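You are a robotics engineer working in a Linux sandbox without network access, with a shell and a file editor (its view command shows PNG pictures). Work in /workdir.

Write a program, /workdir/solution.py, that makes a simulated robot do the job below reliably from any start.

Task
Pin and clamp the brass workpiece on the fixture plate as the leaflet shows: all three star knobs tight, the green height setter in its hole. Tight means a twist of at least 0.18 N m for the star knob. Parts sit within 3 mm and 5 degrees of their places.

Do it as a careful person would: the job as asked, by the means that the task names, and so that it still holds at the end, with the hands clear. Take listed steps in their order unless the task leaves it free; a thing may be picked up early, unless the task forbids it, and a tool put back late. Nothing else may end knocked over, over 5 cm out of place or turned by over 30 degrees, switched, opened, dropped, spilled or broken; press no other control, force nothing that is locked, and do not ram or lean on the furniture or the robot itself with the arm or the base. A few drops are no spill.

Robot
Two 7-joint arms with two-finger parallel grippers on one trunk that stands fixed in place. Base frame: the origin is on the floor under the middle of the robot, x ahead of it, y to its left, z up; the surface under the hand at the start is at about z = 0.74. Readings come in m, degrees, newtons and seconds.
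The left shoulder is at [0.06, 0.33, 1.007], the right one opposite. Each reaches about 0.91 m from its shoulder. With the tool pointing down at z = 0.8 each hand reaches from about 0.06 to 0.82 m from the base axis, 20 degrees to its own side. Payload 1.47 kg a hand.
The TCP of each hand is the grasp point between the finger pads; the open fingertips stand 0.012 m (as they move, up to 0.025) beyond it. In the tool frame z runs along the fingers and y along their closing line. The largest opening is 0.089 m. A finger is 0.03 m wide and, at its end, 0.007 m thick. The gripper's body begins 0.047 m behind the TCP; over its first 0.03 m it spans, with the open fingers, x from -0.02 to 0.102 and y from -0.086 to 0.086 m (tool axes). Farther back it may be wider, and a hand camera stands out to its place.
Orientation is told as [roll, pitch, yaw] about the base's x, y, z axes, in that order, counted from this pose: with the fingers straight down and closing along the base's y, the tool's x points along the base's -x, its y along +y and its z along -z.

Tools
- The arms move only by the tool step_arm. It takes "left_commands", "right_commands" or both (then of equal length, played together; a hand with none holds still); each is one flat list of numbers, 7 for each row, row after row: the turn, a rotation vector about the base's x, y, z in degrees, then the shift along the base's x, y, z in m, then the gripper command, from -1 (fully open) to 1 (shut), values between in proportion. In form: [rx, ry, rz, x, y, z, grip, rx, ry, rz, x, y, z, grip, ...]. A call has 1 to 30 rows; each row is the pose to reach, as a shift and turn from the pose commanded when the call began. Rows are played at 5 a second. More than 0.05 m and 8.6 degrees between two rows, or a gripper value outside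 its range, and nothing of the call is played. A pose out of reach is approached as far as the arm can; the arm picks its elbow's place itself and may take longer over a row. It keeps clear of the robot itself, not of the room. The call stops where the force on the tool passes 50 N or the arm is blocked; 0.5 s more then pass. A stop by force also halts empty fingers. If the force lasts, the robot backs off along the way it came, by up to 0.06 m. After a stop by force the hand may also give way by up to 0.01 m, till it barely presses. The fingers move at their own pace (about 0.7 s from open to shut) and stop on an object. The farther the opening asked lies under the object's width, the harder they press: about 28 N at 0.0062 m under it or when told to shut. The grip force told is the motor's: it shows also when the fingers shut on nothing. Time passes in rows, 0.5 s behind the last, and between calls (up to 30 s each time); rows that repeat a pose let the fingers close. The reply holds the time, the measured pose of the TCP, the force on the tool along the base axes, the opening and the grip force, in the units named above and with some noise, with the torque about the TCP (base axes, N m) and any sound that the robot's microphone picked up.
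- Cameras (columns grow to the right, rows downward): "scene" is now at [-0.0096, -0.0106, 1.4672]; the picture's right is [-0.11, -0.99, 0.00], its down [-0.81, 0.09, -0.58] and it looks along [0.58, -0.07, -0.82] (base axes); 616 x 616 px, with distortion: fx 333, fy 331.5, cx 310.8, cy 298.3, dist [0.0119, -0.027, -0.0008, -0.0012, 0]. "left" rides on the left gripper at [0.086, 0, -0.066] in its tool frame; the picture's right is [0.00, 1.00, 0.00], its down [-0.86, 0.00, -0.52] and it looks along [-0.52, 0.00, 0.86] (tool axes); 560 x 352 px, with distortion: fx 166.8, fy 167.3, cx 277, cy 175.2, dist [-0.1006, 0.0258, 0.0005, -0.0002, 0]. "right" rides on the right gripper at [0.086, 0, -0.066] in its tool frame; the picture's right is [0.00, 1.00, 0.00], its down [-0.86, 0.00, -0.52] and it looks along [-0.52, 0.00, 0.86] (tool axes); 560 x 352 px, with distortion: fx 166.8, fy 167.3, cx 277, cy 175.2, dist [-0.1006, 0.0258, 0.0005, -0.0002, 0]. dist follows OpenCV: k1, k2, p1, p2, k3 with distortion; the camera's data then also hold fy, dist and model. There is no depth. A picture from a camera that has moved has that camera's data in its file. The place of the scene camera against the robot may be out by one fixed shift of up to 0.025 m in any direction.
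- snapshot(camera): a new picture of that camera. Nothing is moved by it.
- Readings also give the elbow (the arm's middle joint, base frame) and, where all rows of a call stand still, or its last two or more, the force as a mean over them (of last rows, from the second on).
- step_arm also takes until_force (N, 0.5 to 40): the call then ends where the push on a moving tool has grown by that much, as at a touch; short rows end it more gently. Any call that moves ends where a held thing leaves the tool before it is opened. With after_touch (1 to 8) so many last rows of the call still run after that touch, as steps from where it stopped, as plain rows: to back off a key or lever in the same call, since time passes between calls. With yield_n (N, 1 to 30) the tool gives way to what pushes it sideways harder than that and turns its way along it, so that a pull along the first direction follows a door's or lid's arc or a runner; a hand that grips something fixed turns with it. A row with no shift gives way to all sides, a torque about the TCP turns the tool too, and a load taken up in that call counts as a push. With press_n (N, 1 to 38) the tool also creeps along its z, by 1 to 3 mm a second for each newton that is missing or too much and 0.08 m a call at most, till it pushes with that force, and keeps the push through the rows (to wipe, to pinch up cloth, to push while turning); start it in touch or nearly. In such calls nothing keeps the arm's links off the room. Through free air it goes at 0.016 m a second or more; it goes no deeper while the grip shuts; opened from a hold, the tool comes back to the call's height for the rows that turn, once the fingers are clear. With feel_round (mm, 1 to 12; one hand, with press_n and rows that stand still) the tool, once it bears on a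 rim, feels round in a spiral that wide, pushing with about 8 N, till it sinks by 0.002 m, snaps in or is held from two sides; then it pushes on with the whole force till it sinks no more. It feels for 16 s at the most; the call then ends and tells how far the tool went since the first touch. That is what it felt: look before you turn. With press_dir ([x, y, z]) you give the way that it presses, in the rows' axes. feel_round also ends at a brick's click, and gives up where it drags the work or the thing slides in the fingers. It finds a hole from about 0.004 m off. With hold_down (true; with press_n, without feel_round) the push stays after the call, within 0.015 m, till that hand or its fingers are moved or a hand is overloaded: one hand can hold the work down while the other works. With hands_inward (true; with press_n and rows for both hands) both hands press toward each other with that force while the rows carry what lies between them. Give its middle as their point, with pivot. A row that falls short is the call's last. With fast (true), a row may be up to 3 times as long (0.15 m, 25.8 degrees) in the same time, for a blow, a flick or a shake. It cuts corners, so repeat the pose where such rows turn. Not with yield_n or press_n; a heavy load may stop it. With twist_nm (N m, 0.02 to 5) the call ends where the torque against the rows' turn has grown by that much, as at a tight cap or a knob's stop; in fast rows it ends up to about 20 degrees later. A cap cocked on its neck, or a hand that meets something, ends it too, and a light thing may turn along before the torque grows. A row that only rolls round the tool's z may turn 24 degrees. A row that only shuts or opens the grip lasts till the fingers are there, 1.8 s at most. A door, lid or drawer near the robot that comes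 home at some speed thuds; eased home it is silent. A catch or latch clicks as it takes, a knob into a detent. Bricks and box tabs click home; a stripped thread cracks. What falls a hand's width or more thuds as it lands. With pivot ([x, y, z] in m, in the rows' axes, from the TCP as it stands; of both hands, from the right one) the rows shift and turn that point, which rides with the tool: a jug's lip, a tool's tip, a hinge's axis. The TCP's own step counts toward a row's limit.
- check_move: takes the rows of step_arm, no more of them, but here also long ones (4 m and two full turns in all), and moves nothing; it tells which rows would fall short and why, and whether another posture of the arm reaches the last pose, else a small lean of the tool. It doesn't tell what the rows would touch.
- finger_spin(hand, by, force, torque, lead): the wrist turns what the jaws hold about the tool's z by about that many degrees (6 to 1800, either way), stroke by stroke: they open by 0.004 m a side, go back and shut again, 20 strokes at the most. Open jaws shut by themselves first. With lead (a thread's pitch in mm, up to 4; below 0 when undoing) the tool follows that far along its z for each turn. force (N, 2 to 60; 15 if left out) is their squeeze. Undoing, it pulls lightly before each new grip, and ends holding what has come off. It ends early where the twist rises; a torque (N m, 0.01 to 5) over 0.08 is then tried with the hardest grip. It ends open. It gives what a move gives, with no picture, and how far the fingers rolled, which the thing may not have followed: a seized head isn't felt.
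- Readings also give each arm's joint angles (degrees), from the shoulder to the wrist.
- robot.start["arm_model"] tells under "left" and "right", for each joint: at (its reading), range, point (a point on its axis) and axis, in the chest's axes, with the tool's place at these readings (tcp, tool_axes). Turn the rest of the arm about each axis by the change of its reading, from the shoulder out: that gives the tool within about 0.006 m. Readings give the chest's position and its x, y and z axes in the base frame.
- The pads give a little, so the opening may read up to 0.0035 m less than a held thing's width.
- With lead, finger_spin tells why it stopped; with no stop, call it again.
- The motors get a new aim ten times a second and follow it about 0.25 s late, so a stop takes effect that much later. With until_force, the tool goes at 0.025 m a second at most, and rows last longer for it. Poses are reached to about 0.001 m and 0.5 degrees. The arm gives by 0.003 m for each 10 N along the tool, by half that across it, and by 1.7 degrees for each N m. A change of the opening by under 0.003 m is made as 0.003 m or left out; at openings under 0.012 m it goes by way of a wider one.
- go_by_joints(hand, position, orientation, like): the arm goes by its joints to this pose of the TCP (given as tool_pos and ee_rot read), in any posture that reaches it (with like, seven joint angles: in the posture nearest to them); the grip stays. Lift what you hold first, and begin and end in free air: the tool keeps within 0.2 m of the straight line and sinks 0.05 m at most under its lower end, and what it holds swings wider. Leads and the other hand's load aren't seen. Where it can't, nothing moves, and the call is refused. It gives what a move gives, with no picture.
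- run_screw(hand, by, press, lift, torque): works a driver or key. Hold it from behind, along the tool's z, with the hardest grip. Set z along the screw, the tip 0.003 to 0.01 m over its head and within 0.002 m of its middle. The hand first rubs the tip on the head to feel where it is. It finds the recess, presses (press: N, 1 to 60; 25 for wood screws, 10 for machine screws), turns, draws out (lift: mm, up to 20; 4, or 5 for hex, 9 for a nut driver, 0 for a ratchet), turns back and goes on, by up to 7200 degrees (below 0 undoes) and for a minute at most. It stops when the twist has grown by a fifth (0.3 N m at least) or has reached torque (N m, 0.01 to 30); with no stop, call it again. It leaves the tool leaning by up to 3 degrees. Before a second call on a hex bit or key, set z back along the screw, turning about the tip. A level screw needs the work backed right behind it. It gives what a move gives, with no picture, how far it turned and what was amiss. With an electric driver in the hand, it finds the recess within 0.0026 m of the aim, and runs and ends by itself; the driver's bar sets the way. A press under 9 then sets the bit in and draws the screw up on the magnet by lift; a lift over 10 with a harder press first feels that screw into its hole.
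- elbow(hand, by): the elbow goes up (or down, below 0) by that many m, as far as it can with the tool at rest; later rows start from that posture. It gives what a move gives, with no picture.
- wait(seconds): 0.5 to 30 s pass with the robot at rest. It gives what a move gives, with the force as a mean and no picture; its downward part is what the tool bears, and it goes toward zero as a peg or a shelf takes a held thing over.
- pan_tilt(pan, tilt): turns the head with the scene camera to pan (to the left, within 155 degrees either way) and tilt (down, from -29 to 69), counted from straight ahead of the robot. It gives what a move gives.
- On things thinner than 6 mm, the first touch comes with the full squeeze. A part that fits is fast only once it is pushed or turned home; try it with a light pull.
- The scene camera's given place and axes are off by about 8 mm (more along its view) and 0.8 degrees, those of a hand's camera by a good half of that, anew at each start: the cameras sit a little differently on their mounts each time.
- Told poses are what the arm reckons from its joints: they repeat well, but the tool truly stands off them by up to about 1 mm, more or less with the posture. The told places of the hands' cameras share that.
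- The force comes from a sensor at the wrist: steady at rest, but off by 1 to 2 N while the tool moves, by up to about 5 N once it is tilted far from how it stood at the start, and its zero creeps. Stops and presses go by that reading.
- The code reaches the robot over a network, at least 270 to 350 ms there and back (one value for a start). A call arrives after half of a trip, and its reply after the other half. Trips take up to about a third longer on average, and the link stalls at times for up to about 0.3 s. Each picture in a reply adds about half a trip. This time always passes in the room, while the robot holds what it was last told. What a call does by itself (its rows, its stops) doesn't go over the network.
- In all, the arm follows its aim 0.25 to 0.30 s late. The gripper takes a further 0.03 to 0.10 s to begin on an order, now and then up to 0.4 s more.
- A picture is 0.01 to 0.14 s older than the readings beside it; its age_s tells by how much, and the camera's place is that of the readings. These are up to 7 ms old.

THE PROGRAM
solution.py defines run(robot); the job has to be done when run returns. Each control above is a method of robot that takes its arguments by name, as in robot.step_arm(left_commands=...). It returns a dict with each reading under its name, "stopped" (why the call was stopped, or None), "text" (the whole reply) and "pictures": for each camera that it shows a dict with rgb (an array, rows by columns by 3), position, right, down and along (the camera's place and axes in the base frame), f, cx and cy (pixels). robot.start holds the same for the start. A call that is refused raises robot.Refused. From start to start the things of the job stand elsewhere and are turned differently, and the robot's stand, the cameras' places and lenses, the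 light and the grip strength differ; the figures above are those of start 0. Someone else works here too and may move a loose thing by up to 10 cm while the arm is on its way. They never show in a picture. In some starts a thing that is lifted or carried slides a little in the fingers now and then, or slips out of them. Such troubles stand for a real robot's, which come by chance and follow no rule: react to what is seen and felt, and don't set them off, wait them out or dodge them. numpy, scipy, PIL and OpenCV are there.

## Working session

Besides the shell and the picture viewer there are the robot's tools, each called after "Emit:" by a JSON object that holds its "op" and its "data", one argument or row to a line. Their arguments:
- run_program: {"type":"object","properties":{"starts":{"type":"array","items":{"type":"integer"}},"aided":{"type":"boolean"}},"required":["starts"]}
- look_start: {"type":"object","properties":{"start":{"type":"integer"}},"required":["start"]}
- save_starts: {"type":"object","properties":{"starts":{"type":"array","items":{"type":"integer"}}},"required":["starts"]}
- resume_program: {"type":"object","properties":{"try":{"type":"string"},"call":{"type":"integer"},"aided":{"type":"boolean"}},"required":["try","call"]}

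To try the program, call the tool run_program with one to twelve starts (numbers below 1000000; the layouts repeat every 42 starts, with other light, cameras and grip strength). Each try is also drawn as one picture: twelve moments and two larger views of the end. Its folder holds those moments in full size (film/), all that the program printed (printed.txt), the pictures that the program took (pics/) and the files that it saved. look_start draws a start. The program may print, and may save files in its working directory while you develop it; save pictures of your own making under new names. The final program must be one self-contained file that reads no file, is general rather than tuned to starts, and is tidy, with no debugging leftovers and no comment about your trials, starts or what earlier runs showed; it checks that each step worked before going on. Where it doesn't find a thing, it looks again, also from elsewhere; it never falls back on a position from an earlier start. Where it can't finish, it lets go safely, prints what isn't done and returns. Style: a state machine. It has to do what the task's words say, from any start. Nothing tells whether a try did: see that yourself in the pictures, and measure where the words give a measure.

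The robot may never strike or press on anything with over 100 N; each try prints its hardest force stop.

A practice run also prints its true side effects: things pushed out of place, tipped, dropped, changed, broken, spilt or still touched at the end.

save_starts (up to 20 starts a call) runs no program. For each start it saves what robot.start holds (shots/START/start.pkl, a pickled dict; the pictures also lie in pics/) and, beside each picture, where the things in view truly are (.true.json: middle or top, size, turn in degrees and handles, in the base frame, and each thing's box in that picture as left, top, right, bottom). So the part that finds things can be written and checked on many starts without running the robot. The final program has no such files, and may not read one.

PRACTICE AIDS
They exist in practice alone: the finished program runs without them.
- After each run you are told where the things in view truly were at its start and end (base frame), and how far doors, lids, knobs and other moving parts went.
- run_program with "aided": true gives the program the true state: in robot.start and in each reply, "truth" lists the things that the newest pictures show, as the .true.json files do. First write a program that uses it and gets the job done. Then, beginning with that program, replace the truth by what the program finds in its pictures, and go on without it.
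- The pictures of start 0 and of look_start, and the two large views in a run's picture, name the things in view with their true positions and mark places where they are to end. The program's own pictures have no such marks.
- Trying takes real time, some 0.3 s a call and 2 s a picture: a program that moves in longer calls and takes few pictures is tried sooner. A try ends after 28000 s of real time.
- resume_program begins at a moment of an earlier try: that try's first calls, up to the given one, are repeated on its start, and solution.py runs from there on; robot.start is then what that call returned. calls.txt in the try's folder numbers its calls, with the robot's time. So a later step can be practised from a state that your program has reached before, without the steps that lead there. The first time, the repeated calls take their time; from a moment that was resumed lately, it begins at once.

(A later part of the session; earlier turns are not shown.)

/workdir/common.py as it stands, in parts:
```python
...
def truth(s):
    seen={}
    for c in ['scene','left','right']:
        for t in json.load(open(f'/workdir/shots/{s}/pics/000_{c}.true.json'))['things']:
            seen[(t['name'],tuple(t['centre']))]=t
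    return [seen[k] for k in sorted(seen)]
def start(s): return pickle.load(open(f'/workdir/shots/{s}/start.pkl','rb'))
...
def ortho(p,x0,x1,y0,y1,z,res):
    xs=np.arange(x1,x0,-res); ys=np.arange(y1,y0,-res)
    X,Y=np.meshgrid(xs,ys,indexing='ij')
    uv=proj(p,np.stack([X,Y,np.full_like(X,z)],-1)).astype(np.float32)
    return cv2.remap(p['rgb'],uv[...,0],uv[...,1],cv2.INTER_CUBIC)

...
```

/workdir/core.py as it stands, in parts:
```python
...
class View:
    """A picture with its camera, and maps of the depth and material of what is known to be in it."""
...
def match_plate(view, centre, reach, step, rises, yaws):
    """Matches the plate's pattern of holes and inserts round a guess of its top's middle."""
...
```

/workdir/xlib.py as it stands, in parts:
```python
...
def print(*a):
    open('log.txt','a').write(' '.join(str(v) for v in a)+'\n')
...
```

```bash
cd /workdir; cat src/c_work_finder.py
```

```text
# ---------------------------------------------------------------- finding things

# Per shape: its telltale material, whether that faces sideways, the heights (mm) at which to look
# for it, the size (mm) of its patch, and the point (mm) of the shape that lies under the patch.
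SIGNS = {
    PIN_HOLDER: (WOOD, 0, (16,), 25, (0, 0, 8)),
    KNOB_HOLDER: (WOOD, 0, (38,), 20, (0, 0, 19)),
    BOARD: (BROWN, 0, (12, 28), 18, (0, 0, 6)),
    WORKPIECE: (BRASS, 0, (10, 28), 18, (0, 0, 5)),
    CLAMP: (RED, 0, (9, 26), 12, (24, 0, 5)),
    SETTER: (GREEN, 1, (16, 30), 7, (0, 0, 19)),
    KNOB: (PLASTIC, 1, (14, 30), 6, (0, 0, 54)),
    POST: (BLACK, 1, (12, 27), 5, (0, 0, 21)),
    PIN: (STEEL, 0, (11, 27, 36), 3, (0, 0, 18)),
}
EASEL = np.array([X, Z, -Y]).T


def reshaped(mask, how, size):
    return cv2.morphologyEx(mask.astype(np.uint8), how, np.ones((size, size))) > 0


class Thing:
    def __init__(self, shape, pose):
        self.shape, self.pose = shape, pose

    @property
    def centre(self):
        return self.pose(self.shape.centre)

    @property
    def cloud(self):
        return self.pose(self.shape.cloud)


class Ground:
    """The bench tops round the plate, mapped by their materials."""
    CELL = 5 * MM

    def __init__(self, views, plate):
        self.level, self.corner, self.count = plate.p[2], plate.p[:2] - (0.3, 0.66), (150, 260)
        self.points = at_height(self.corner + lattice(*map(np.arange, self.count)) * self.CELL, self.level)
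        for view in views:
            view.clear()
        self.mat_share, beige_share = (self.bare(views, self.points, [m])[0].reshape(self.count) for m in (MAT, BEIGE))
        mat, beige = (reshaped(share > 0.5, cv2.MORPH_OPEN, 4) for share in (self.mat_share, beige_share))
        mat = cv2.fillConvexPoly(mat.astype(np.uint8), cv2.convexHull(cv2.findNonZero(mat.astype(np.uint8))), 1)
        self.map = np.full(self.count, ANY, np.uint8)
        self.map[reshaped(beige, cv2.MORPH_CLOSE, 17) & ~reshaped(mat, cv2.MORPH_DILATE, 7)] = BEIGE
        self.map[reshaped(mat, cv2.MORPH_ERODE, 3)] = MAT
        self.foreign = np.zeros(self.count, bool)

    @staticmethod
    def bare(views, points, materials):
        """Per point, the share of the views that see bench top through it, and their weight."""
        total, weights = 0, 1e-3
        for view in views:
            odds, shows = zip(*(view.evidence(points, m, 0, ANY) for m in materials))
            weight = shows[0] * view.weight(points)
            total, weights = total + weight * (np.max(odds, 0) > -0.3), weights + weight
        return total / weights, weights

    def material_at(self, points):
        cells = np.round((points[..., :2] - self.corner) / self.CELL)
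        inside = ((cells >= 0) & (cells < self.count)).all(-1)
        i, j = np.moveaxis(np.where(inside[..., None], cells, 0).astype(int), -1, 0)
        return np.where(inside & ~self.foreign[i, j], self.map[i, j], ANY)

    def leaflet(self, plate):
        """Where the leaflet's foot covers the mat behind the plate."""
        seen = np.clip(self.mat_share * 3, 0, 1).astype(np.float32)
        depths, sides = lattice(np.arange(-12.5, 60, 5), np.arange(-222.5, 225, 5)).T
        pattern = np.where((depths > 0) & (np.abs(sides) < 210), -1, 1) * np.minimum(1, 20 / np.abs(depths))
        spots = lattice(np.arange(0.12, 0.34, 0.004), np.arange(-0.2, 0.2, 0.008)) + plate.p[:2]
        best = (-np.inf, None)
        for yaw in np.arange(-20, 21, 1.0):
            cells = (spots[:, None] + np.c_[depths, sides] @ turn(Z, -yaw)[:2, :2] * MM - self.corner) / self.CELL
            scores = View.sample(seen, cells[..., ::-1]) @ pattern
            if scores.max() > best[0]:
                axes = turn(Z, yaw) @ EASEL
                best = scores.max(), Pose(np.r_[spots[scores.argmax()], self.level] - axes @ (0.21 * Z), axes)
        return best[1]

    def taken(self, views, known):
        """The cells on which something stands that is not known."""
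        share, weight = self.bare(views, self.points, (MAT, BEIGE))
        taken = (self.map.ravel() != ANY) & (share < 0.2) & (weight > 0.3)
        for thing, lift in itertools.product(known, (0, 15 * MM)):
            taken[taken] = thing.shape.gap(thing.pose.inverse(self.points[taken] + lift * Z)) > 10 * MM
        return reshaped(taken.reshape(self.count), cv2.MORPH_OPEN, 2)

    def rule_out_neighbours(self, views, known):
        self.foreign = reshaped(reshaped(self.taken(views, known), cv2.MORPH_OPEN, 13), cv2.MORPH_DILATE, 9)

    def clutter(self, views, known):
        """Points that fill whatever else stands on the benches."""
        feet = self.points[reshaped(self.taken(views, known), cv2.MORPH_DILATE, 3).ravel()]
        if not len(feet):
            return feet
        columns = feet[:, None] + np.arange(0.004, 0.15, 0.006)[:, None] * Z
        solid = self.bare(views, columns, (MAT, BEIGE))[0] < 0.2
        return columns[np.logical_or.accumulate(solid[:, ::-1], 1)[:, ::-1]]


def nearest_views(views, point, count):
    """The views that show a place best, with their weights."""
    around = point + 12 * MM * np.array([X + Z, Y + Z, Z - X, Z - Y, Z])
    weights = [v.shows(around).mean() * v.weight(point) for v in views]
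    return [(views[i], weights[i]) for i in np.argsort(weights)[::-1][:count] if weights[i] > 0]


def colour_score(shape, places, turns, weighted_views):
    """Per pose, the area (mm²) of the shape's image whose colours speak for it, less the area against it."""
    every = max(1, len(shape.skin) // 260)
    pick = np.random.default_rng(0).permutation(len(shape.skin))[::every]
    points = shape.skin[pick] @ turns.transpose(0, 2, 1) + places[:, None]
    normals = shape.normals[pick] @ turns.transpose(0, 2, 1)
    sideways = (normals[..., 2] < 0.5).astype(int)
    total = np.zeros(len(places))
    for view, weight in weighted_views:
        facing = (unit(view.camera.p - points) * normals).sum(-1)
        pose, point = np.nonzero(facing > 0)
        odds, shows = view.evidence(points[pose, point], shape.colours[pick][point], sideways[pose, point])
        total += weight * np.bincount(pose, odds * shows * facing[pose, point] * shape.areas[pick][point], len(places))
    return total * every / MM ** 2 / (sum(w for _, w in weighted_views) + 0.3)


def climb(shape, pose, weighted_views, spread, rounds=7):
    """Improves a pose's colour score by a narrowing random search; spread is in millimetres and degrees."""
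    chance = np.random.default_rng(1)
    for step in range(rounds):
        moves = chance.normal(size=(28, 6)) * spread * 0.75 ** step
        moves[0] = 0
        for _ in range(2):
            spins = Rotation.from_rotvec(moves[:, 3:], True).as_matrix()
            centre = pose(shape.centre)
            places = centre + moves[:, :3] * MM + spins @ (pose.p - centre)
            scores = colour_score(shape, places, spins @ pose.R, weighted_views)
            best = np.argsort(-scores)
            moves = np.r_[moves[best[:1]], [moves[best[:n]].mean(0) for n in (2, 4, 7)]]
        pose = Pose(places[best[0]], spins[best[0]] @ pose.R)
    return scores[best[0]], pose


def rest_turns(shape):
    """The ways in which a shape may stand, lie or lean."""
    if not shape.round:
        return [turn(Z, yaw) for yaw in range(0, 360 if shape is CLAMP else 180, 15)]
    tilts = {PIN: (90,), POST: (90, 65, 115), SETTER: (90, 65), KNOB: (90, 70, 110, 140)}[shape]
    turns = [turn(Z, yaw) @ turn(X, tilt) for tilt in tilts for yaw in range(0, 360, 20)]
    if shape is KNOB:
        turns += [way @ turn(Z, 30) for way in turns[:18]]
    ends = (0, 180) if shape in (SETTER, KNOB) else (0,)
    return turns + [turn(Z, yaw) @ turn(X, tilt) for tilt in ends for yaw in ((0, 20, 40) if shape is KNOB else (0,))]


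class Finder:
    """Looks for things in a set of views, in which the things known so far are covered."""

    def __init__(self, views, ground, known):
        self.views, self.ground, self.known = views, ground, []
        for view in views:
            view.clear(ground)
        for thing in known:
            self.note(thing)

    def note(self, thing):
        self.known.append(thing)
        for view in self.views:
            view.cover(thing.shape, thing.pose)

    def evidence(self, points, material, sideways, against=None):
        total, weights = 0, 0.3
        for view in self.views:
            odds, shows = view.evidence(points, material, sideways, against)
            weight = shows * view.weight(points)
            total, weights = total + weight * odds, weights + weight
        return total / weights

    def patches(self, shape, low, high, count):
        """The places between two corners where the shape's telltale colour shows most."""
        material, sideways, heights, size, _ = SIGNS[shape]
        step = np.clip(size / 2, 2.5, 6) * MM
        xs, ys = (np.arange(a, b, step) for a, b in zip(low, high))
        grid = lattice(xs, ys)
        layers = [self.evidence(at_height(grid, self.ground.level + h * MM), material, sideways) for h in heights]
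        strength = np.max([cv2.GaussianBlur(np.maximum(layer, 0).reshape(len(xs), -1), (0, 0), size * MM / step * 0.8)
                           for layer in layers], 0)
        peaks = (strength == cv2.dilate(strength, np.ones((7, 7)))) & (strength > 0.08)
        return grid[peaks.ravel()][np.argsort(-strength[peaks])[:count]]

    def floors(self, spot):
        """The heights on which a thing near this spot may rest."""
        tops = [t.pose.p[2] + t.shape.height for t in self.known if t.shape is not LEAFLET
                and t.shape.solids[0].depth(t.pose.inverse([*spot, t.centre[2]])) > -8 * MM]
        return [self.ground.level] + tops + [top - 11 * MM for top in tops]

    def propose(self, shape, spot):
        """The likeliest poses for a shape whose telltale patch lies at this spot."""
        views = nearest_views(self.views, np.r_[spot, self.ground.level + 20 * MM], 8)
        turns = np.array(rest_turns(shape))
        lowest = (turns @ shape.rims[:, :3].T)[:, 2].min(1)
        flat = spot - (turns @ SIGNS[shape][4])[:, :2] * MM
        places = np.concatenate([np.c_[flat, floor - lowest] for floor in self.floors(spot)])
        turns = np.tile(turns, (len(places) // len(turns), 1, 1))
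        order = np.argsort(-colour_score(shape, places, turns, views))
        seeds, along = [], Z if shape.round else X
        for i in order:
            if all(angle_between(turns[i] @ along, turns[j] @ along) > 35 for j in seeds):
                seeds.append(i)
            if len(seeds) == (4 if shape.round else 2):
                break
        reach = SIGNS[shape][3] / 2
        spread = [reach, reach, 2, 7, 7, 7] if shape.round else [reach, reach, 1, 1, 1, 5]
        climbed = [climb(shape, Pose(places[i], turns[i]), views, spread) for i in seeds]
        enough = max(0.7 * max(score for score, _ in climbed), 0.02 * shape.areas.sum() / MM ** 2)
        return [pose for score, pose in climbed if score >= enough]

    def settle(self, shape, pose, slack=2.0):
        """Fits a pose to the edges, and sets it level where it nearly is."""
        views = [v for v, _ in nearest_views(self.views, pose(shape.centre), 8)]
        pose = refine(shape, pose, views, [slack] * 3 + [3 * slack] * 3)
        for direction in (Z, -Z):
            if angle_between(pose.axis, direction) < (10 if shape.round else 2.5):
                pose = pose.turned(swing(pose.axis, direction), pose(shape.centre))
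                lowest = pose(shape.rims[:, :3])[:, 2].min()
                rests = abs(lowest - self.ground.level) < 3 * MM
                pose = pose.shifted(rests * (self.ground.level - lowest) * Z)
                return refine(shape, pose, views, [1, 1, 0.01 if rests else 1, 0.01, 0.01, 3], (2, 1.5))
        return pose

    def merit(self, shape, pose):
        """How well the colours and the edges bear a pose out, each from 0 to 1."""
        views = nearest_views(self.views, pose(shape.centre), 8)
        colour = colour_score(shape, pose.p[None], pose.R[None], views)[0] * MM ** 2 / (shape.areas.sum() / 4)
        counts, shares = np.array([(n * w, s) for v, w in views for n, s in [edge_support(shape, pose, v)]]
                                  + [(1, 0)]).T
        return colour, counts @ shares / counts.sum()

    def find(self, wanted, low, high):
        """Finds the wanted shapes, which may share a colour, between two corners."""
        wanted, found, offers = list(wanted), [], []
        for shape in dict.fromkeys(wanted):
            for spot in self.patches(shape, low, high, 2 * len(wanted) + 2):
                offers.append([*self.offer(shape, spot), shape, spot, len(self.known)])
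        while offers and wanted:
            best = offers.pop(int(np.argmax([offer[0] for offer in offers])))
            worth, pose, shape, spot, age = best
            if worth <= 0 or shape not in wanted:
                continue
            if any(np.linalg.norm(t.centre[:2] - spot) < t.shape.radius + shape.radius for t in self.known[age:]):
                offers.append([*self.offer(shape, spot), shape, spot, len(self.known)])
                continue
            wanted.remove(shape)
            found.append(Thing(shape, pose))
            self.note(found[-1])
        return found

    def worth(self, shape, pose):
        """How much speaks for a shape in this pose; zero where it is not believable."""
        colour, edges = self.merit(shape, pose)
        rims = pose(shape.rims[:, :3])
        foot = rims[rims[:, 2].argmin()]
        afloat = min(abs(foot[2] - floor) for floor in self.floors(foot[:2]))
        worth = colour * edges ** 2 / (1 + (afloat / (4 * MM)) ** 2)
        log('offer', shape.name, pose(shape.centre), int(angle_between(pose.axis, Z)), '%.1f %.2f %.2f %.3f' % (afloat / MM, colour, edges, worth))
        return worth * shape.areas.sum() * (worth > 0.03)

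    def offer(self, shape, spot):
        poses = [self.settle(shape, pose) for pose in self.propose(shape, spot)]
        return max([(0, None)] + [(self.worth(shape, pose), pose) for pose in poses], key=lambda offer: offer[0])

    def find_leaflet(self, plate):
        views = [v for v, _ in nearest_views(self.views, plate.p + 0.14 * X, 12)]
        self.note(Thing(LEAFLET, refine(LEAFLET, self.ground.leaflet(plate), views, [3, 6, 0.01, 0.01, 0.01, 1])))
        return self.known[-1]
```

```bash
cd /workdir; cat src/d_motion.py; cat dev/data1.py; cat t6.py t7.py t8.py
```

```text
# ---------------------------------------------------------------- arms

DOWN = np.diag([-1.0, 1.0, -1.0])
MAX_STRETCH = 0.641
MAX_ROLL = 174


class Trouble(Exception):
    """A step did not go as planned."""


def tool_axes(direction, yaw):
    return swing(-Z, direction) @ turn(Z, yaw) @ DOWN


def yaw_of(axes):
    upright = swing(axes[:, 2], -Z) @ axes @ DOWN
    return np.degrees(np.arctan2(upright[1, 0], upright[0, 0]))


def wrapped(degrees):
    return (degrees + 180) % 360 - 180


class Hand:
    """One arm with its gripper and camera. Poses are in the frame in which the plate was measured."""

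    def __init__(self, link, name):
        self.link, self.name = link, name
        self.side = 1 if name == "left" else -1
        model = link.robot.start["arm_model"][name]
        self.shoulder = np.array(link.reading["chest position"]) + model["point"][0]
        self.bias = np.zeros(3)
        self.mount = Pose()
        self.aim = self.told
        self.grip = -1.0
        self.part = None
        self.in_hand = None

    def read(self, what):
        return np.array(self.link.reading[f"{self.name}_{what}"], float)

    @property
    def told(self):
        return Pose(self.read("tool_pos"), Rotation.from_euler("xyz", self.read("ee_rot"), True).as_matrix() @ DOWN)

    @property
    def pose(self):
        return self.told.shifted(self.bias)

    @property
    def goal(self):
        return self.aim.shifted(self.bias)

    @property
    def opening(self):
        return float(self.read("width"))

    def posture(self, pose):
        """For a tool pose: the distance from shoulder to wrist, and the last joint's angle, with the elbow a little out."""
        behind = pose.p - 0.247 * pose.axis
        elbow = self.shoulder + 0.2 * Z
        for _ in range(3):
            inward = unit(np.cross(pose.axis, np.cross(elbow - behind, pose.axis)))
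            line = behind + 0.076 * inward - self.shoulder
            stretch = np.linalg.norm(line)
            along = min(0.297, (stretch ** 2 + 0.2977 ** 2 - 0.3512 ** 2) / (2 * stretch))
            up = turn(unit(line), -25 * self.side) @ unit(np.cross(line, np.cross(Z, line)))
            elbow = self.shoulder + along * unit(line) + np.sqrt(0.2977 ** 2 - along ** 2) * up
        x, y, _ = inward @ pose.R
        return stretch, self.side * np.degrees(np.arctan2(-y, -x))

    def strain(self, pose):
        """What a pose costs the arm; infinite where it is out of reach."""
        stretch, roll = self.posture(pose)
        if stretch > MAX_STRETCH or stretch < 0.25 or not -MAX_ROLL - 4 < roll < MAX_ROLL - 10:
            return np.inf
        return max(0, stretch - 0.61) / 0.03 + max(0, abs(roll) - 150) / 30

    def unwound_yaw(self, pose, roll=None):
        roll = self.posture(pose)[1] if roll is None else roll
        outward = pose.p - self.shoulder
        near = np.degrees(np.arctan2(outward[1], outward[0])) + self.side * (roll + 165)
        return near + wrapped(yaw_of(pose.R) - near)

    def path(self, goals, pace=0.045, sweep=8.2):
        """Poses, one for each row, through the goals; the wrist turns the way its last joint allows."""
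        poses, start = [], self.goal
        yaw = self.unwound_yaw(start, self.read("joint angles")[6])
        for goal in goals:
            end = self.unwound_yaw(goal)
            if np.linalg.norm(turn_vector(goal.R @ start.R.T)) < 12 and abs(self.posture(goal)[1]) > 165:
                end = yaw + wrapped(end - yaw)
            tip = turn_vector(swing(start.axis, goal.axis))
            count = max(1, int(np.ceil(np.linalg.norm(goal.p - start.p) / pace)),
                        int(np.ceil(np.hypot(np.linalg.norm(tip), end - yaw) / sweep)))
            while True:
                leg = [Pose(start.p + s * (goal.p - start.p),
                            tool_axes(turn(tip, s) @ start.axis, yaw + s * (end - yaw)))
                       for s in np.arange(count + 1) / count]
                if max(np.linalg.norm(turn_vector(b.R @ a.R.T)) for a, b in zip(leg, leg[1:])) <= sweep + 0.1:
                    break
                count += 1
            poses += leg[1:]
            start, yaw = goal, end
        return poses

    def play(self, poses, **options):
        """Plays poses as rows; tells why the robot stopped, if it did."""
        poses = [p.shifted(-self.bias) for p in poses]
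        while poses:
            rows = []
            for pose in poses[:30]:
                spin = turn_vector(pose.R @ self.aim.R.T)
                if np.linalg.norm(spin) > 170:
                    break
                rows.append([*spin, *(pose.p - self.aim.p), self.grip])
            reply = self.link.call("step_arm", **{f"{self.name}_commands": np.ravel(rows).tolist()}, **options)
            self.aim, poses = poses[len(rows) - 1], poses[len(rows):]
            if reply["stopped"]:
                self.aim = self.told
                return reply["stopped"]
        return None

    def move(self, *goals, opening=None, pace=0.045, settle=1):
        """Goes through free air to the goals."""
        if opening is not None:
            self.grip = float(np.clip(1 - 2 * opening / FULL_OPENING, -1, 1))
        for _ in range(2):
            quick = self.part is None and pace > 0.04 and len(goals) == 1
            poses = self.path(goals, pace, 20 if quick else 8.2)
            stop = self.play(poses + poses[-1:] * settle, **({"fast": True} if quick else {}))
            if stop:
                raise Trouble(f"the {self.name} hand was {stop}")
            miss = self.told.p - self.aim.p
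            if np.linalg.norm(miss) < 1.3 * MM and np.linalg.norm(turn_vector(self.told.R @ self.aim.R.T)) < 0.8:
                self.aim = self.aim.shifted(0.25 * miss).turned(turn(turn_vector(self.told.R @ self.aim.R.T), 0.3),
                                                                self.aim.p)
                return
            self.aim, goals = self.told, goals[-1:]
        if np.linalg.norm(self.pose.p - goals[-1].p) > 3 * MM:
            raise Trouble(f"the {self.name} hand fell short of a pose")

    def feel(self, goal, force, pace=0.005):
        """Goes straight towards a goal till the push grows by that force; tells whether it did."""
        stop = self.play(self.path([goal], pace), until_force=force)
        if stop and "as much as was asked" not in stop:
            raise Trouble(f"the {self.name} hand was {stop}")
        return bool(stop)

    def set_opening(self, opening):
        self.grip = float(np.clip(1 - 2 * opening / FULL_OPENING, -1, 1))
        self.play([self.goal])

    def solids(self):
        boxes = gripper_boxes(self.opening)[:-1] / MM
        return [Solid(rectangle(*(b - a)[:2] + 2) + (a + b)[:2] / 2, a[2] - 1, b[2] + 1) for a, b in boxes]


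class Link:
    """The robot's controls, with the newest readings."""

    def __init__(self, robot):
        self.robot = robot
        self.reading = robot.start

    def call(self, control, **arguments):
        try:
            reply = getattr(self.robot, control)(**arguments)
        except self.robot.Refused as refusal:
            raise Trouble(f"{control} was refused: {refusal}") from None
        if "left_tool_pos" in reply:
            self.reading = reply
        return reply

def within_reach(hand, point, offset, direction, yaw):
    """tool pose with `point` at tool-frame `offset`, leaning outward as far as the reach needs"""
    outward = unit((point - hand.shoulder) * [1, 1, 0])
    for lean in range(0, 61, 5):
        axes = tool_axes(turn(np.cross(outward, Z), lean) @ direction, yaw)
        pose = Pose(point - axes @ offset, axes)
        if hand.posture(pose)[0] < 0.625:
            return pose
    raise Trouble('reach')

def run(robot):
    robot = Recorder(robot)
    link = Link(robot)
    H = [Hand(link, n) for n in ('left', 'right')]
    def park(h): h.move(Pose([0.30, 0.46 * h.side, 1.02], DOWN), pace=0.08)
    def snap(cam): return link.call('snapshot', camera=cam)['pictures'][cam]
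    try:
        for h in sorted(H, key=lambda h: -h.side * h.pose.p[1]): park(h)
        link.call('pan_tilt', pan=0, tilt=52)
        sc, plate = match_plate(View(snap('scene')), np.array([0.58, 0, 0.756]), np.array([.25, .35]), 0.002, [0], [-4, 0, 4])
        top = plate.p + PLATE_HEIGHT * Z
        log(sc, top)
        for h in H:
            s = h.side
            outward = unit((top - h.shoulder) * [1, 1, 0])
            across = np.cross(outward, Z)
            for dx, dy, yaw in [(-0.13, 0.33, 0), (0.04, 0.33, 0), (0.04, 0.12, 0), (-0.13, 0.12, 0)]:
                p = within_reach(h, top + [dx, s * dy, 0.16], np.zeros(3), -Z, s * yaw)
                h.move(p, pace=0.08); snap(h.name); log('survey', h.pose.p - p.p, h.posture(p), h.read('joint angles'))
            for yaw, axis, lean in [(0, across, 0), (45, across, 28), (90, outward, 22), (135, outward, -22), (180, across, 0)]:
                p = within_reach(h, top, np.array([0.035, 0, 0.125]), turn(axis, lean) @ -Z, s * yaw)
                h.move(p, pace=0.08); snap(h.name); log('cal', h.pose.p - p.p, h.posture(p), h.read('joint angles'))
            for dx, dy, yaw in [(-0.02, 0.27, 180), (0.0, 0.25, 90)]:
                p = within_reach(h, top + [dx, s * dy, 0.16], np.zeros(3), -Z, s * yaw)
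                h.move(p, pace=0.08); snap(h.name); log('survey', h.pose.p - p.p, h.posture(p), h.read('joint angles'))
            park(h)
    except Exception:
        log(traceback.format_exc()); print('ERR')
    print('t', robot.clock)
from core import *
from common import calls
import pickle,time,sys
np.set_printoptions(suppress=True, precision=2, linewidth=200)
def grip_solids(op): return gripper_shape(op,False)
def told(r,h): return Pose(r[h+'_tool_pos'], Rotation.from_euler("xyz", r[h+"_ee_rot"], True).as_matrix() @ DOWN)
def load(d):
    out=[];truth={}
    for n,k,r in calls(d):
        if isinstance(r,tuple): continue
        if 'left_tool_pos' in r: st=r
        for t in r.get('truth',[]): truth[t['name'],tuple(t['centre'])]=t
        if n=='snapshot': out.append((k['camera'],r['pictures'][k['camera']],st))
    return out,list(truth.values())
if __name__=='__main__':
  for d in sys.argv[1:]:
    P,T=load(d); t=time.time()
    sc,pl=match_plate(View(P[0][1]),np.array([0.58,0,0.756]),np.array([.25,.35]),0.002,[0],[-4,0,4])
    cal={}
    for h in ('left','right'):
        S=[]
        for c,p,st in [x for x in P if x[0]==h][4:9]:
            v=View(p); v.cover(grip_solids(st[h+'_width']),told(st,h))
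            sc,q=match_plate(v,pl.p+0.016*Z,0.04,0.002,[-0.012,-0.004,0.004,0.012],[0])
            q=sight_plate(v,q)
            if q is not None: S.append((v.told,v.camera.inverse@q))
        if len(S)<3: continue
        m,Q,e=calibrate(S); print(d,h,m.p*1000,turn_vector(m.R),Q.p*1000,turn_vector(Q.R)[2:],e)
        S=[]
        for c,p,st in [x for x in P if x[0]==h]:
            v=View(p,m); v.cover(grip_solids(st[h+'_width']),told(st,h))
            q=sight_plate(v,Q)
            if q is not None: S.append((v.told,v.camera.inverse@q))
        m,Q,e=calibrate(S); print('          all',m.p*1000,turn_vector(m.R),Q.p*1000,turn_vector(Q.R)[2:],e)
        cal[h]=(m,Q)
    pickle.dump(cal,open(f'runs/{d}/cal.pkl','wb')); print(time.time()-t)
from t6 import *
def views(d):
    P,T=load(d); cal=pickle.load(open(f'runs/{d}/cal.pkl','rb'))
    plate=Pose(np.mean([cal[h][1].p for h in cal],0)); V=[]
    for c,p,st in P:
        if c in cal:
            v=View(p,cal[c][0]); b=plate.p-cal[c][1].p; v.camera=v.camera.shifted(b); v.hand=told(st,c).shifted(b); v.name=c
            v.arms=[(grip_solids(st[c+'_width']),v.hand)]; V.append(v)
    return plate,V,T
SH={'dowel pin':PIN,'black heel post':POST,'green height setter':SETTER,'star knob':KNOB,'brown spoil board':BOARD,'brass workpiece':WORKPIECE,'red strap clamp':CLAMP,'pin holder':PIN_HOLDER,'knob holder':KNOB_HOLDER}
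def tpose(t):
    s=SH[t['name']]; R=turn(Z,t['yaw']); return Pose(np.array(t['centre'])-R@s.centre,R)
if __name__=='__main__':
    from collections import defaultdict
    D=defaultdict(list)
    for d in sys.argv[1:]:
        plate,V,T=views(d)
        th=[(SH[t['name']],tpose(t)) for t in T if t['name'] in SH and t.get('tilt',0)==0]+[(PLATE,plate)]
        for v in V:
            for s,p in th: v.cover(s.solids,p)
            im=cv2.GaussianBlur(v.rgb.astype(np.float32),(0,0),0.8)+8
            g=(im[...,1]>1.12*im[...,0])&(im[...,1]>im[...,2])&(im[...,1]>40)
            ref=np.median(im[g],0)
            L=np.log(im/ref); F=np.dstack([L[...,0]-L[...,1],L[...,2]-L[...,1],L.mean(2)])
            pts=at_height(np.random.uniform([-.17,-.35],[.15,.25],(600,2)),0.001)+plate.p
            ok=v.shows(pts); D['bench'].append(v.sample(F,v.project(pts[ok])))
            D['ref'].append([[np.log(ref[0]/ref[1]),np.log(ref[2]/ref[1]),np.log(ref).mean()]])
            for s,p in th:
                pts=p(s.skin); n=s.normals@p.R.T; e=v.camera.p-pts
                if np.linalg.norm(e[0])>0.36: continue
                ok=v.shows(pts+n*0.002)&((unit(e)*n).sum(1)>0.5)
                f=v.sample(F,v.project(pts))
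                for c in set(s.colours):
                    for nm,m in (('top',n[:,2]>.5),('side',n[:,2]<.5)):
                        x=f[ok&m&(s.colours==c)]
                        if len(x): D[s.name.split()[-1 if 'holder' not in s.name else 0]+('H' if 'holder' in s.name else '')+str(c)+nm].append(x[np.random.permutation(len(x))[:60]])
    D={k:np.concatenate(v) for k,v in D.items()}; pickle.dump(D,open('v/colours.pkl','wb'))
    ims=[]
    for k in sorted(D):
        x=D[k]; print(k.ljust(16),len(x),*[np.percentile(x[:,i],[5,25,50,75,95]) for i in range(3)])
        im=np.zeros((200,400,3),np.uint8)
        if k=='ref': continue
        for a,col in ((D['bench'][::20],(0,120,0)),(x[:3000] if len(x)<3000 else x[::len(x)//3000],(255,255,255))):
            for u,w,l in a:
                cv2.circle(im,(int(50+u*70),int(140+w*90)),0,col); cv2.circle(im,(int(250+u*70),int(70-l*55)),0,col)
        cv2.putText(im,k,(5,195),0,.5,(0,255,255)); im[0]=im[:,0]=90; ims.append(im)
    ims+=[ims[0]*0]*(-len(ims)%4)
    cv2.imwrite('v/a.png',np.vstack([np.hstack(ims[i:i+4]) for i in range(0,len(ims),4)]))
from t7 import *
import core
np.set_printoptions(suppress=True, precision=3, linewidth=200)
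verbose='-v' in sys.argv
core.log=print if verbose else lambda *a:None
for d in [a for a in sys.argv[1:] if a[0]!='-']:
    plate,V,T=views(d); t0=time.time()
    ground=Ground(V,plate)
    F=Finder(V,ground,[Thing(PLATE,plate)]+[Thing(LUG,plate.shifted(s*0.1295*Y)) for s in(-1,1)])
    lf=F.find_leaflet(plate); tl=[t for t in T if t['name']=='clamping leaflet'][0]
    print(d,'leaflet',(lf.pose([.0965,0,.21])[:2]-tl['centre'][:2])*1000,round(turn_vector(lf.pose.R@EASEL.T)[2]-90-tl['yaw'],1),round(time.time()-t0,1))
    lo,hi=plate.p[:2]+[-.22,-.46],plate.p[:2]+[.33,.43]
    for w in ([PIN_HOLDER],[KNOB_HOLDER],[BOARD],[WORKPIECE],[CLAMP]*3,[SETTER],[KNOB]*3+[POST]*3,[PIN]*2):
        if w[0] is KNOB: ground.rule_out_neighbours(V,F.known); F=Finder(V,ground,F.known)
        t0=time.time(); got=F.find(w,lo,hi); o=[]
        for g in got:
            t=min([t for t in T if SH.get(t['name']) is g.shape],key=lambda t:np.linalg.norm(g.centre-t['centre']))
            e=(g.centre-t['centre'])*1000; tilt=angle_between(g.pose.axis,Z)
            o.append('%s %.1f,%.1f,%.1f t%d/%d'%(g.shape.name.split()[-1],*e,tilt,t['tilt'])+(' y%.0f'%wrapped(turn_vector(g.pose.R)[2]-t['yaw']) if not g.shape.round else ''))
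        o=[x for x in o if '-q' not in sys.argv or np.abs(np.array(x.split()[1].split(','),float)).max()>2.2 or abs(eval(x.split()[2][1:].replace('/','-')))>3]
        if o or len(got)<len(w): print('   ','' if len(got)==len(w) else 'MISSING',' | '.join(o),'(%.1fs)'%(time.time()-t0))
    t0=time.time(); C=ground.clutter(V,F.known)
    im=np.array([(60,120,60),(170,190,200)]+[(0,0,0)]*12,np.uint8)[ground.map]
    im=cv2.resize(im,None,fx=3,fy=3,interpolation=0)
    for c in C[np.argsort(C[:,2])]:
        i,j=((c[:2]-ground.corner)/ground.CELL*3).round().astype(int); im[i:i+3,j:j+3]=(255,min(255,(c[2]-.74)*1700),0)
    for t in F.known:
        for c in t.cloud:
            i,j=((c[:2]-ground.corner)/ground.CELL*3+1).round().astype(int); im[i:i+1,j:j+1]=(0,0,255)
    cv2.imwrite(f'v/g_{d}.png',im[::-1,::-1]); print('   clutter',len(C),round(time.time()-t0,1))
```

View /workdir/start0/pics/000_scene.png

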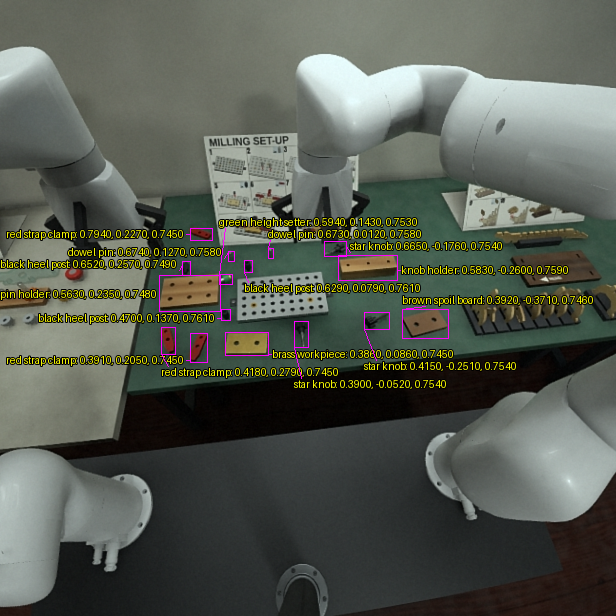

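```bash
cd /workdir; python3 -c "
from common import *
for s in (1,0):
  print(s)
  for t in truth(s): print('  ',t['name'],t['centre'],t.get('size'),t.get('yaw'),t.get('tilt'),[k for k in t if k not in('name','centre','size','yaw','tilt','box')])
s=start(0); print(s['arm_model']['left'])
"; ls runs
```

```text
1
   black heel post [0.452, 0.319, 0.761] [0.018, 0.018, 0.042] 20.0 0 ['foot_top_z']
   black heel post [0.674, -0.051, 0.761] [0.018, 0.018, 0.042] 123.0 0 ['foot_top_z']
   black heel post [0.719, 0.306, 0.761] [0.018, 0.018, 0.042] -106.0 0 ['foot_top_z']
   brass workpiece [0.416, -0.261, 0.745] [0.1, 0.056, 0.01] -9.0 0 ['foot_top_z']
   brown spoil board [0.536, -0.365, 0.746] [0.1, 0.056, 0.012] 63.0 0 ['foot_top_z']
   dowel pin [0.493, 0.157, 0.758] [0.012, 0.012, 0.036] 85.0 0 ['foot_top_z']
   dowel pin [0.533, 0.169, 0.758] [0.012, 0.012, 0.036] -73.0 0 ['foot_top_z']
   green height setter [0.684, 0.056, 0.755] [0.026, 0.026, 0.031] 42.0 0 ['foot_top_z']
   knob holder [0.633, -0.26, 0.759] [0.156, 0.046, 0.038] -90.0 0 ['foot_top_z']
   red strap clamp [0.389, 0.123, 0.745] [0.071, 0.022, 0.01] 157.0 0 ['foot_top_z']
   red strap clamp [0.407, 0.199, 0.745] [0.071, 0.022, 0.01] 158.0 0 ['foot_top_z']
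   red strap clamp [0.414, 0.035, 0.745] [0.071, 0.022, 0.01] -130.0 0 ['foot_top_z']
   star knob [0.437, -0.349, 0.754] [0.033, 0.028, 0.064] -63.0 90 ['foot_top_z']
   star knob [0.456, -0.173, 0.754] [0.033, 0.028, 0.064] 121.0 90 ['foot_top_z']
   star knob [0.558, -0.214, 0.754] [0.033, 0.028, 0.064] 140.0 90 ['foot_top_z']
   tallest rib [0.44, -0.506, 0.807] [0.006, 0.056, 0.124] -90.0 0 ['foot_top_z']
0
   black heel post [0.47, 0.137, 0.761] [0.018, 0.018, 0.042] 174.0 0 ['foot_top_z']
   black heel post [0.629, 0.079, 0.761] [0.018, 0.018, 0.042] 83.0 0 ['foot_top_z']
   black heel post [0.652, 0.257, 0.749] [0.018, 0.018, 0.042] 91.0 90 ['foot_top_z']
   brass workpiece [0.386, 0.086, 0.745] [0.1, 0.056, 0.01] -96.0 0 ['foot_top_z']
   brown spoil board [0.392, -0.371, 0.746] [0.1, 0.056, 0.012] 100.0 0 ['foot_top_z']
   dowel pin [0.673, 0.012, 0.758] [0.012, 0.012, 0.036] -13.0 0 ['foot_top_z']
   dowel pin [0.674, 0.127, 0.758] [0.012, 0.012, 0.036] 140.0 0 ['foot_top_z']
   green height setter [0.594, 0.143, 0.753] [0.026, 0.026, 0.031] -159.0 90 ['foot_top_z']
   knob holder [0.583, -0.26, 0.759] [0.156, 0.046, 0.038] -90.0 0 ['foot_top_z']
   pin holder [0.563, 0.235, 0.748] [0.15, 0.096, 0.016] -90.0 0 ['foot_top_z']
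   red strap clamp [0.391, 0.205, 0.745] [0.071, 0.022, 0.01] 163.0 0 ['foot_top_z']
   red strap clamp [0.418, 0.279, 0.745] [0.071, 0.022, 0.01] -161.0 0 ['foot_top_z']
   red strap clamp [0.794, 0.227, 0.745] [0.071, 0.022, 0.01] 59.0 0 ['foot_top_z']
   star knob [0.39, -0.052, 0.754] [0.033, 0.028, 0.064] 91.0 90 ['foot_top_z']
   star knob [0.415, -0.251, 0.754] [0.033, 0.028, 0.064] -159.0 90 ['foot_top_z']
   star knob [0.665, -0.176, 0.754] [0.033, 0.028, 0.064] 23.0 90 ['foot_top_z']
{'at': [83.59, -40.99, -46.11, 119.59, -28.29, 91.25, -135.2], 'range': [[-175.0, 175.0], [-116.0, 118.0], [-175.0, 175.0], [-3.0, 181.0], [-175.0, 175.0], [-95.0, 178.0], [-175.0, 175.0]], 'point': [[0.06, 0.33, 0.0], [0.06, 0.33, 0.0], [0.0385, 0.521, 0.2212], [0.0792, 0.4979, 0.245], [0.347, 0.2838, 0.3211], [0.347, 0.2838, 0.3211], [0.4011, 0.2303, 0.2242]], 'axis': [[0.0, 0.0, -1.0], [0.9937, 0.1116, 0.0], [0.0732, -0.6518, -0.7548], [0.6283, 0.6179, -0.4727], [-0.7097, 0.7042, -0.0227], [0.7043, 0.7099, 0.0013], [-0.0015, -0.0003, 1.0]], 'slides': [False, False, False, False, False, False, False], 'tcp': [0.4013, 0.2304, 0.0744], 'tool_axes': [[-1.0, -0.0004, -0.0015], [-0.0004, 1.0, 0.0003], [0.0015, 0.0003, -1.0]]}
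002_start1
005_start0
006_start0
006_start1
006_start3
006_start5
007_start1
008_start1
009_start0
009_start12
009_start14
009_start16
009_start17
009_start20
009_start21
009_start3
009_start38
009_start4
009_start40
009_start8
```

```bash
cd /workdir; df -h . | tail -1; du -sh runs; cat > t11.py <<'E'
from t7 import *
from common import truth,start
import json
out={}
for s in range(42):
    p=start(s)['pictures']['scene']
    sc,pl=match_plate(View(p),np.array([0.58,0,0.756]),np.array([.25,.35]),0.003,[0],[0])
    px=0.5175+round((pl.p[0]-0.5175)/.05)*.05; py=-0.01+round((pl.p[1]+.01)/.05)*.05
    kh=[t for t in truth(s) if t['name']=='knob holder']; ph=[t for t in truth(s) if t['name']=='pin holder']
    out[s]=(px,py)
    print(s,'%.2f (%.4f %.2f)'%(sc,px,py),[ (np.array(t['centre'][:2])-[px,py]).round(3).tolist() for t in kh+ph] if sc<0.45 else '',end=' | ')
json.dump(out,open('v/plates.json','w'))
for s in (8,12,14,38,41):
    print('\n',s,out[s],[(t['name'][-4:],t['centre'],t['yaw'],t['tilt']) for t in truth(s) if t['name'] in('star knob','black heel post') and (t['centre'][2]>0.762)])
E
python3 t11.py
```

```text
/dev/vda        252G  2.0G   80G   3% /
423M	runs
0 0.75 (0.5175 -0.01)  | 1 0.69 (0.5675 -0.01)  | 2 0.62 (0.5175 -0.11)  | 3 0.74 (0.6175 -0.11)  | 4 0.55 (0.5675 -0.06)  | 5 0.53 (0.4675 0.04)  | 6 0.72 (0.6675 -0.01)  | 7 0.69 (0.6175 -0.01)  | 8 0.55 (0.6175 0.04)  | 9 0.71 (0.5675 0.04)  | 10 0.68 (0.5175 -0.01)  | 11 0.72 (0.6175 -0.11)  | 12 0.72 (0.5175 -0.11)  | 13 0.66 (0.5675 0.04)  | 14 0.51 (0.5175 -0.01)  | 15 0.74 (0.6175 -0.06)  | 16 0.72 (0.5675 -0.06)  | 17 0.68 (0.6675 -0.11)  | 18 0.71 (0.5675 -0.06)  | 19 0.75 (0.5175 -0.01)  | 20 0.77 (0.6175 -0.11)  | 21 0.76 (0.5675 0.04)  | 22 0.49 (0.7175 0.04)  | 23 0.70 (0.6175 -0.06)  | 24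 0.76 (0.5675 -0.06)  | 25 0.74 (0.5675 0.04)  | 26 0.71 (0.5175 -0.01)  | 27 0.68 (0.6175 -0.01)  | 28 0.75 (0.6175 -0.01)  | 29 0.73 (0.5675 0.04)  | 30 0.63 (0.5675 0.04)  | 31 0.69 (0.5675 -0.11)  | 32 0.71 (0.5675 -0.01)  | 33 0.76 (0.5175 0.04)  | 34 0.69 (0.5675 -0.06)  | 35 0.72 (0.6175 -0.01)  | 36 0.76 (0.6175 0.09)  | 37 0.70 (0.6175 0.09)  | 38 0.58 (0.6175 0.04)  | 39 0.69 (0.5175 -0.06)  | 40 0.63 (0.6675 -0.01)  | 41 0.63 (0.5675 -0.01)  | 
 8 (0.6174999999999999, 0.04) [('knob', [0.532, -0.02, 0.772], 39.0, 180)]

 12 (0.5175, -0.11) [('post', [0.543, -0.035, 0.766], 101.0, 0)]

 14 (0.5175, -0.01) [('knob', [0.723, -0.178, 0.769], 97.0, 124)]

 38 (0.6174999999999999, 0.04) [('knob', [0.606, 0.021, 0.766], 151.0, 77)]

 41 (0.5675, -0.01) [('post', [0.618, -0.11, 0.766], -8.0, 0)]
```

```bash
cd /workdir; python3 -c "
from common import *
for s in (22,6,17,40,5):
  print(s,[(t['name'][:12],t['centre'][:2]) for t in truth(s) if 'holder' in t['name'] or 'leaflet' in t['name']], start(s)['chest position'])
for a,b in((0,42),(1,43),(2,44)):
  print([t['centre'] for t in truth(a) if 'brass' in t['name']],[t['centre'] for t in truth(b) if 'brass' in t['name']])
import cv2
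p=start(22)['pictures']['scene']; im=ortho(p,0.35,1.05,-0.45,0.45,0.756,0.001); cv2.imwrite('v/a.png',im[...,::-1])
"
```

```text
22 [] [-0.0, -0.0001, 1.007]
6 [('pin holder', [0.713, 0.235])] [0.0002, 0.0, 1.007]
17 [('knob holder', [0.733, -0.36])] [0.0001, -0.0003, 1.0068]
40 [('pin holder', [0.713, 0.235])] [-0.0001, 0.0, 1.0069]
5 [('knob holder', [0.583, -0.21]), ('pin holder', [0.563, 0.285])] [0.0002, 0.0001, 1.007]
[[0.386, 0.086, 0.745]] [[0.583, 0.573, 0.748], [0.386, 0.086, 0.745]]
[[0.416, -0.261, 0.745]] [[0.416, -0.261, 0.745]]
[[0.633, 0.473, 0.748], [0.424, -0.126, 0.745]] [[0.424, -0.126, 0.745]]
```

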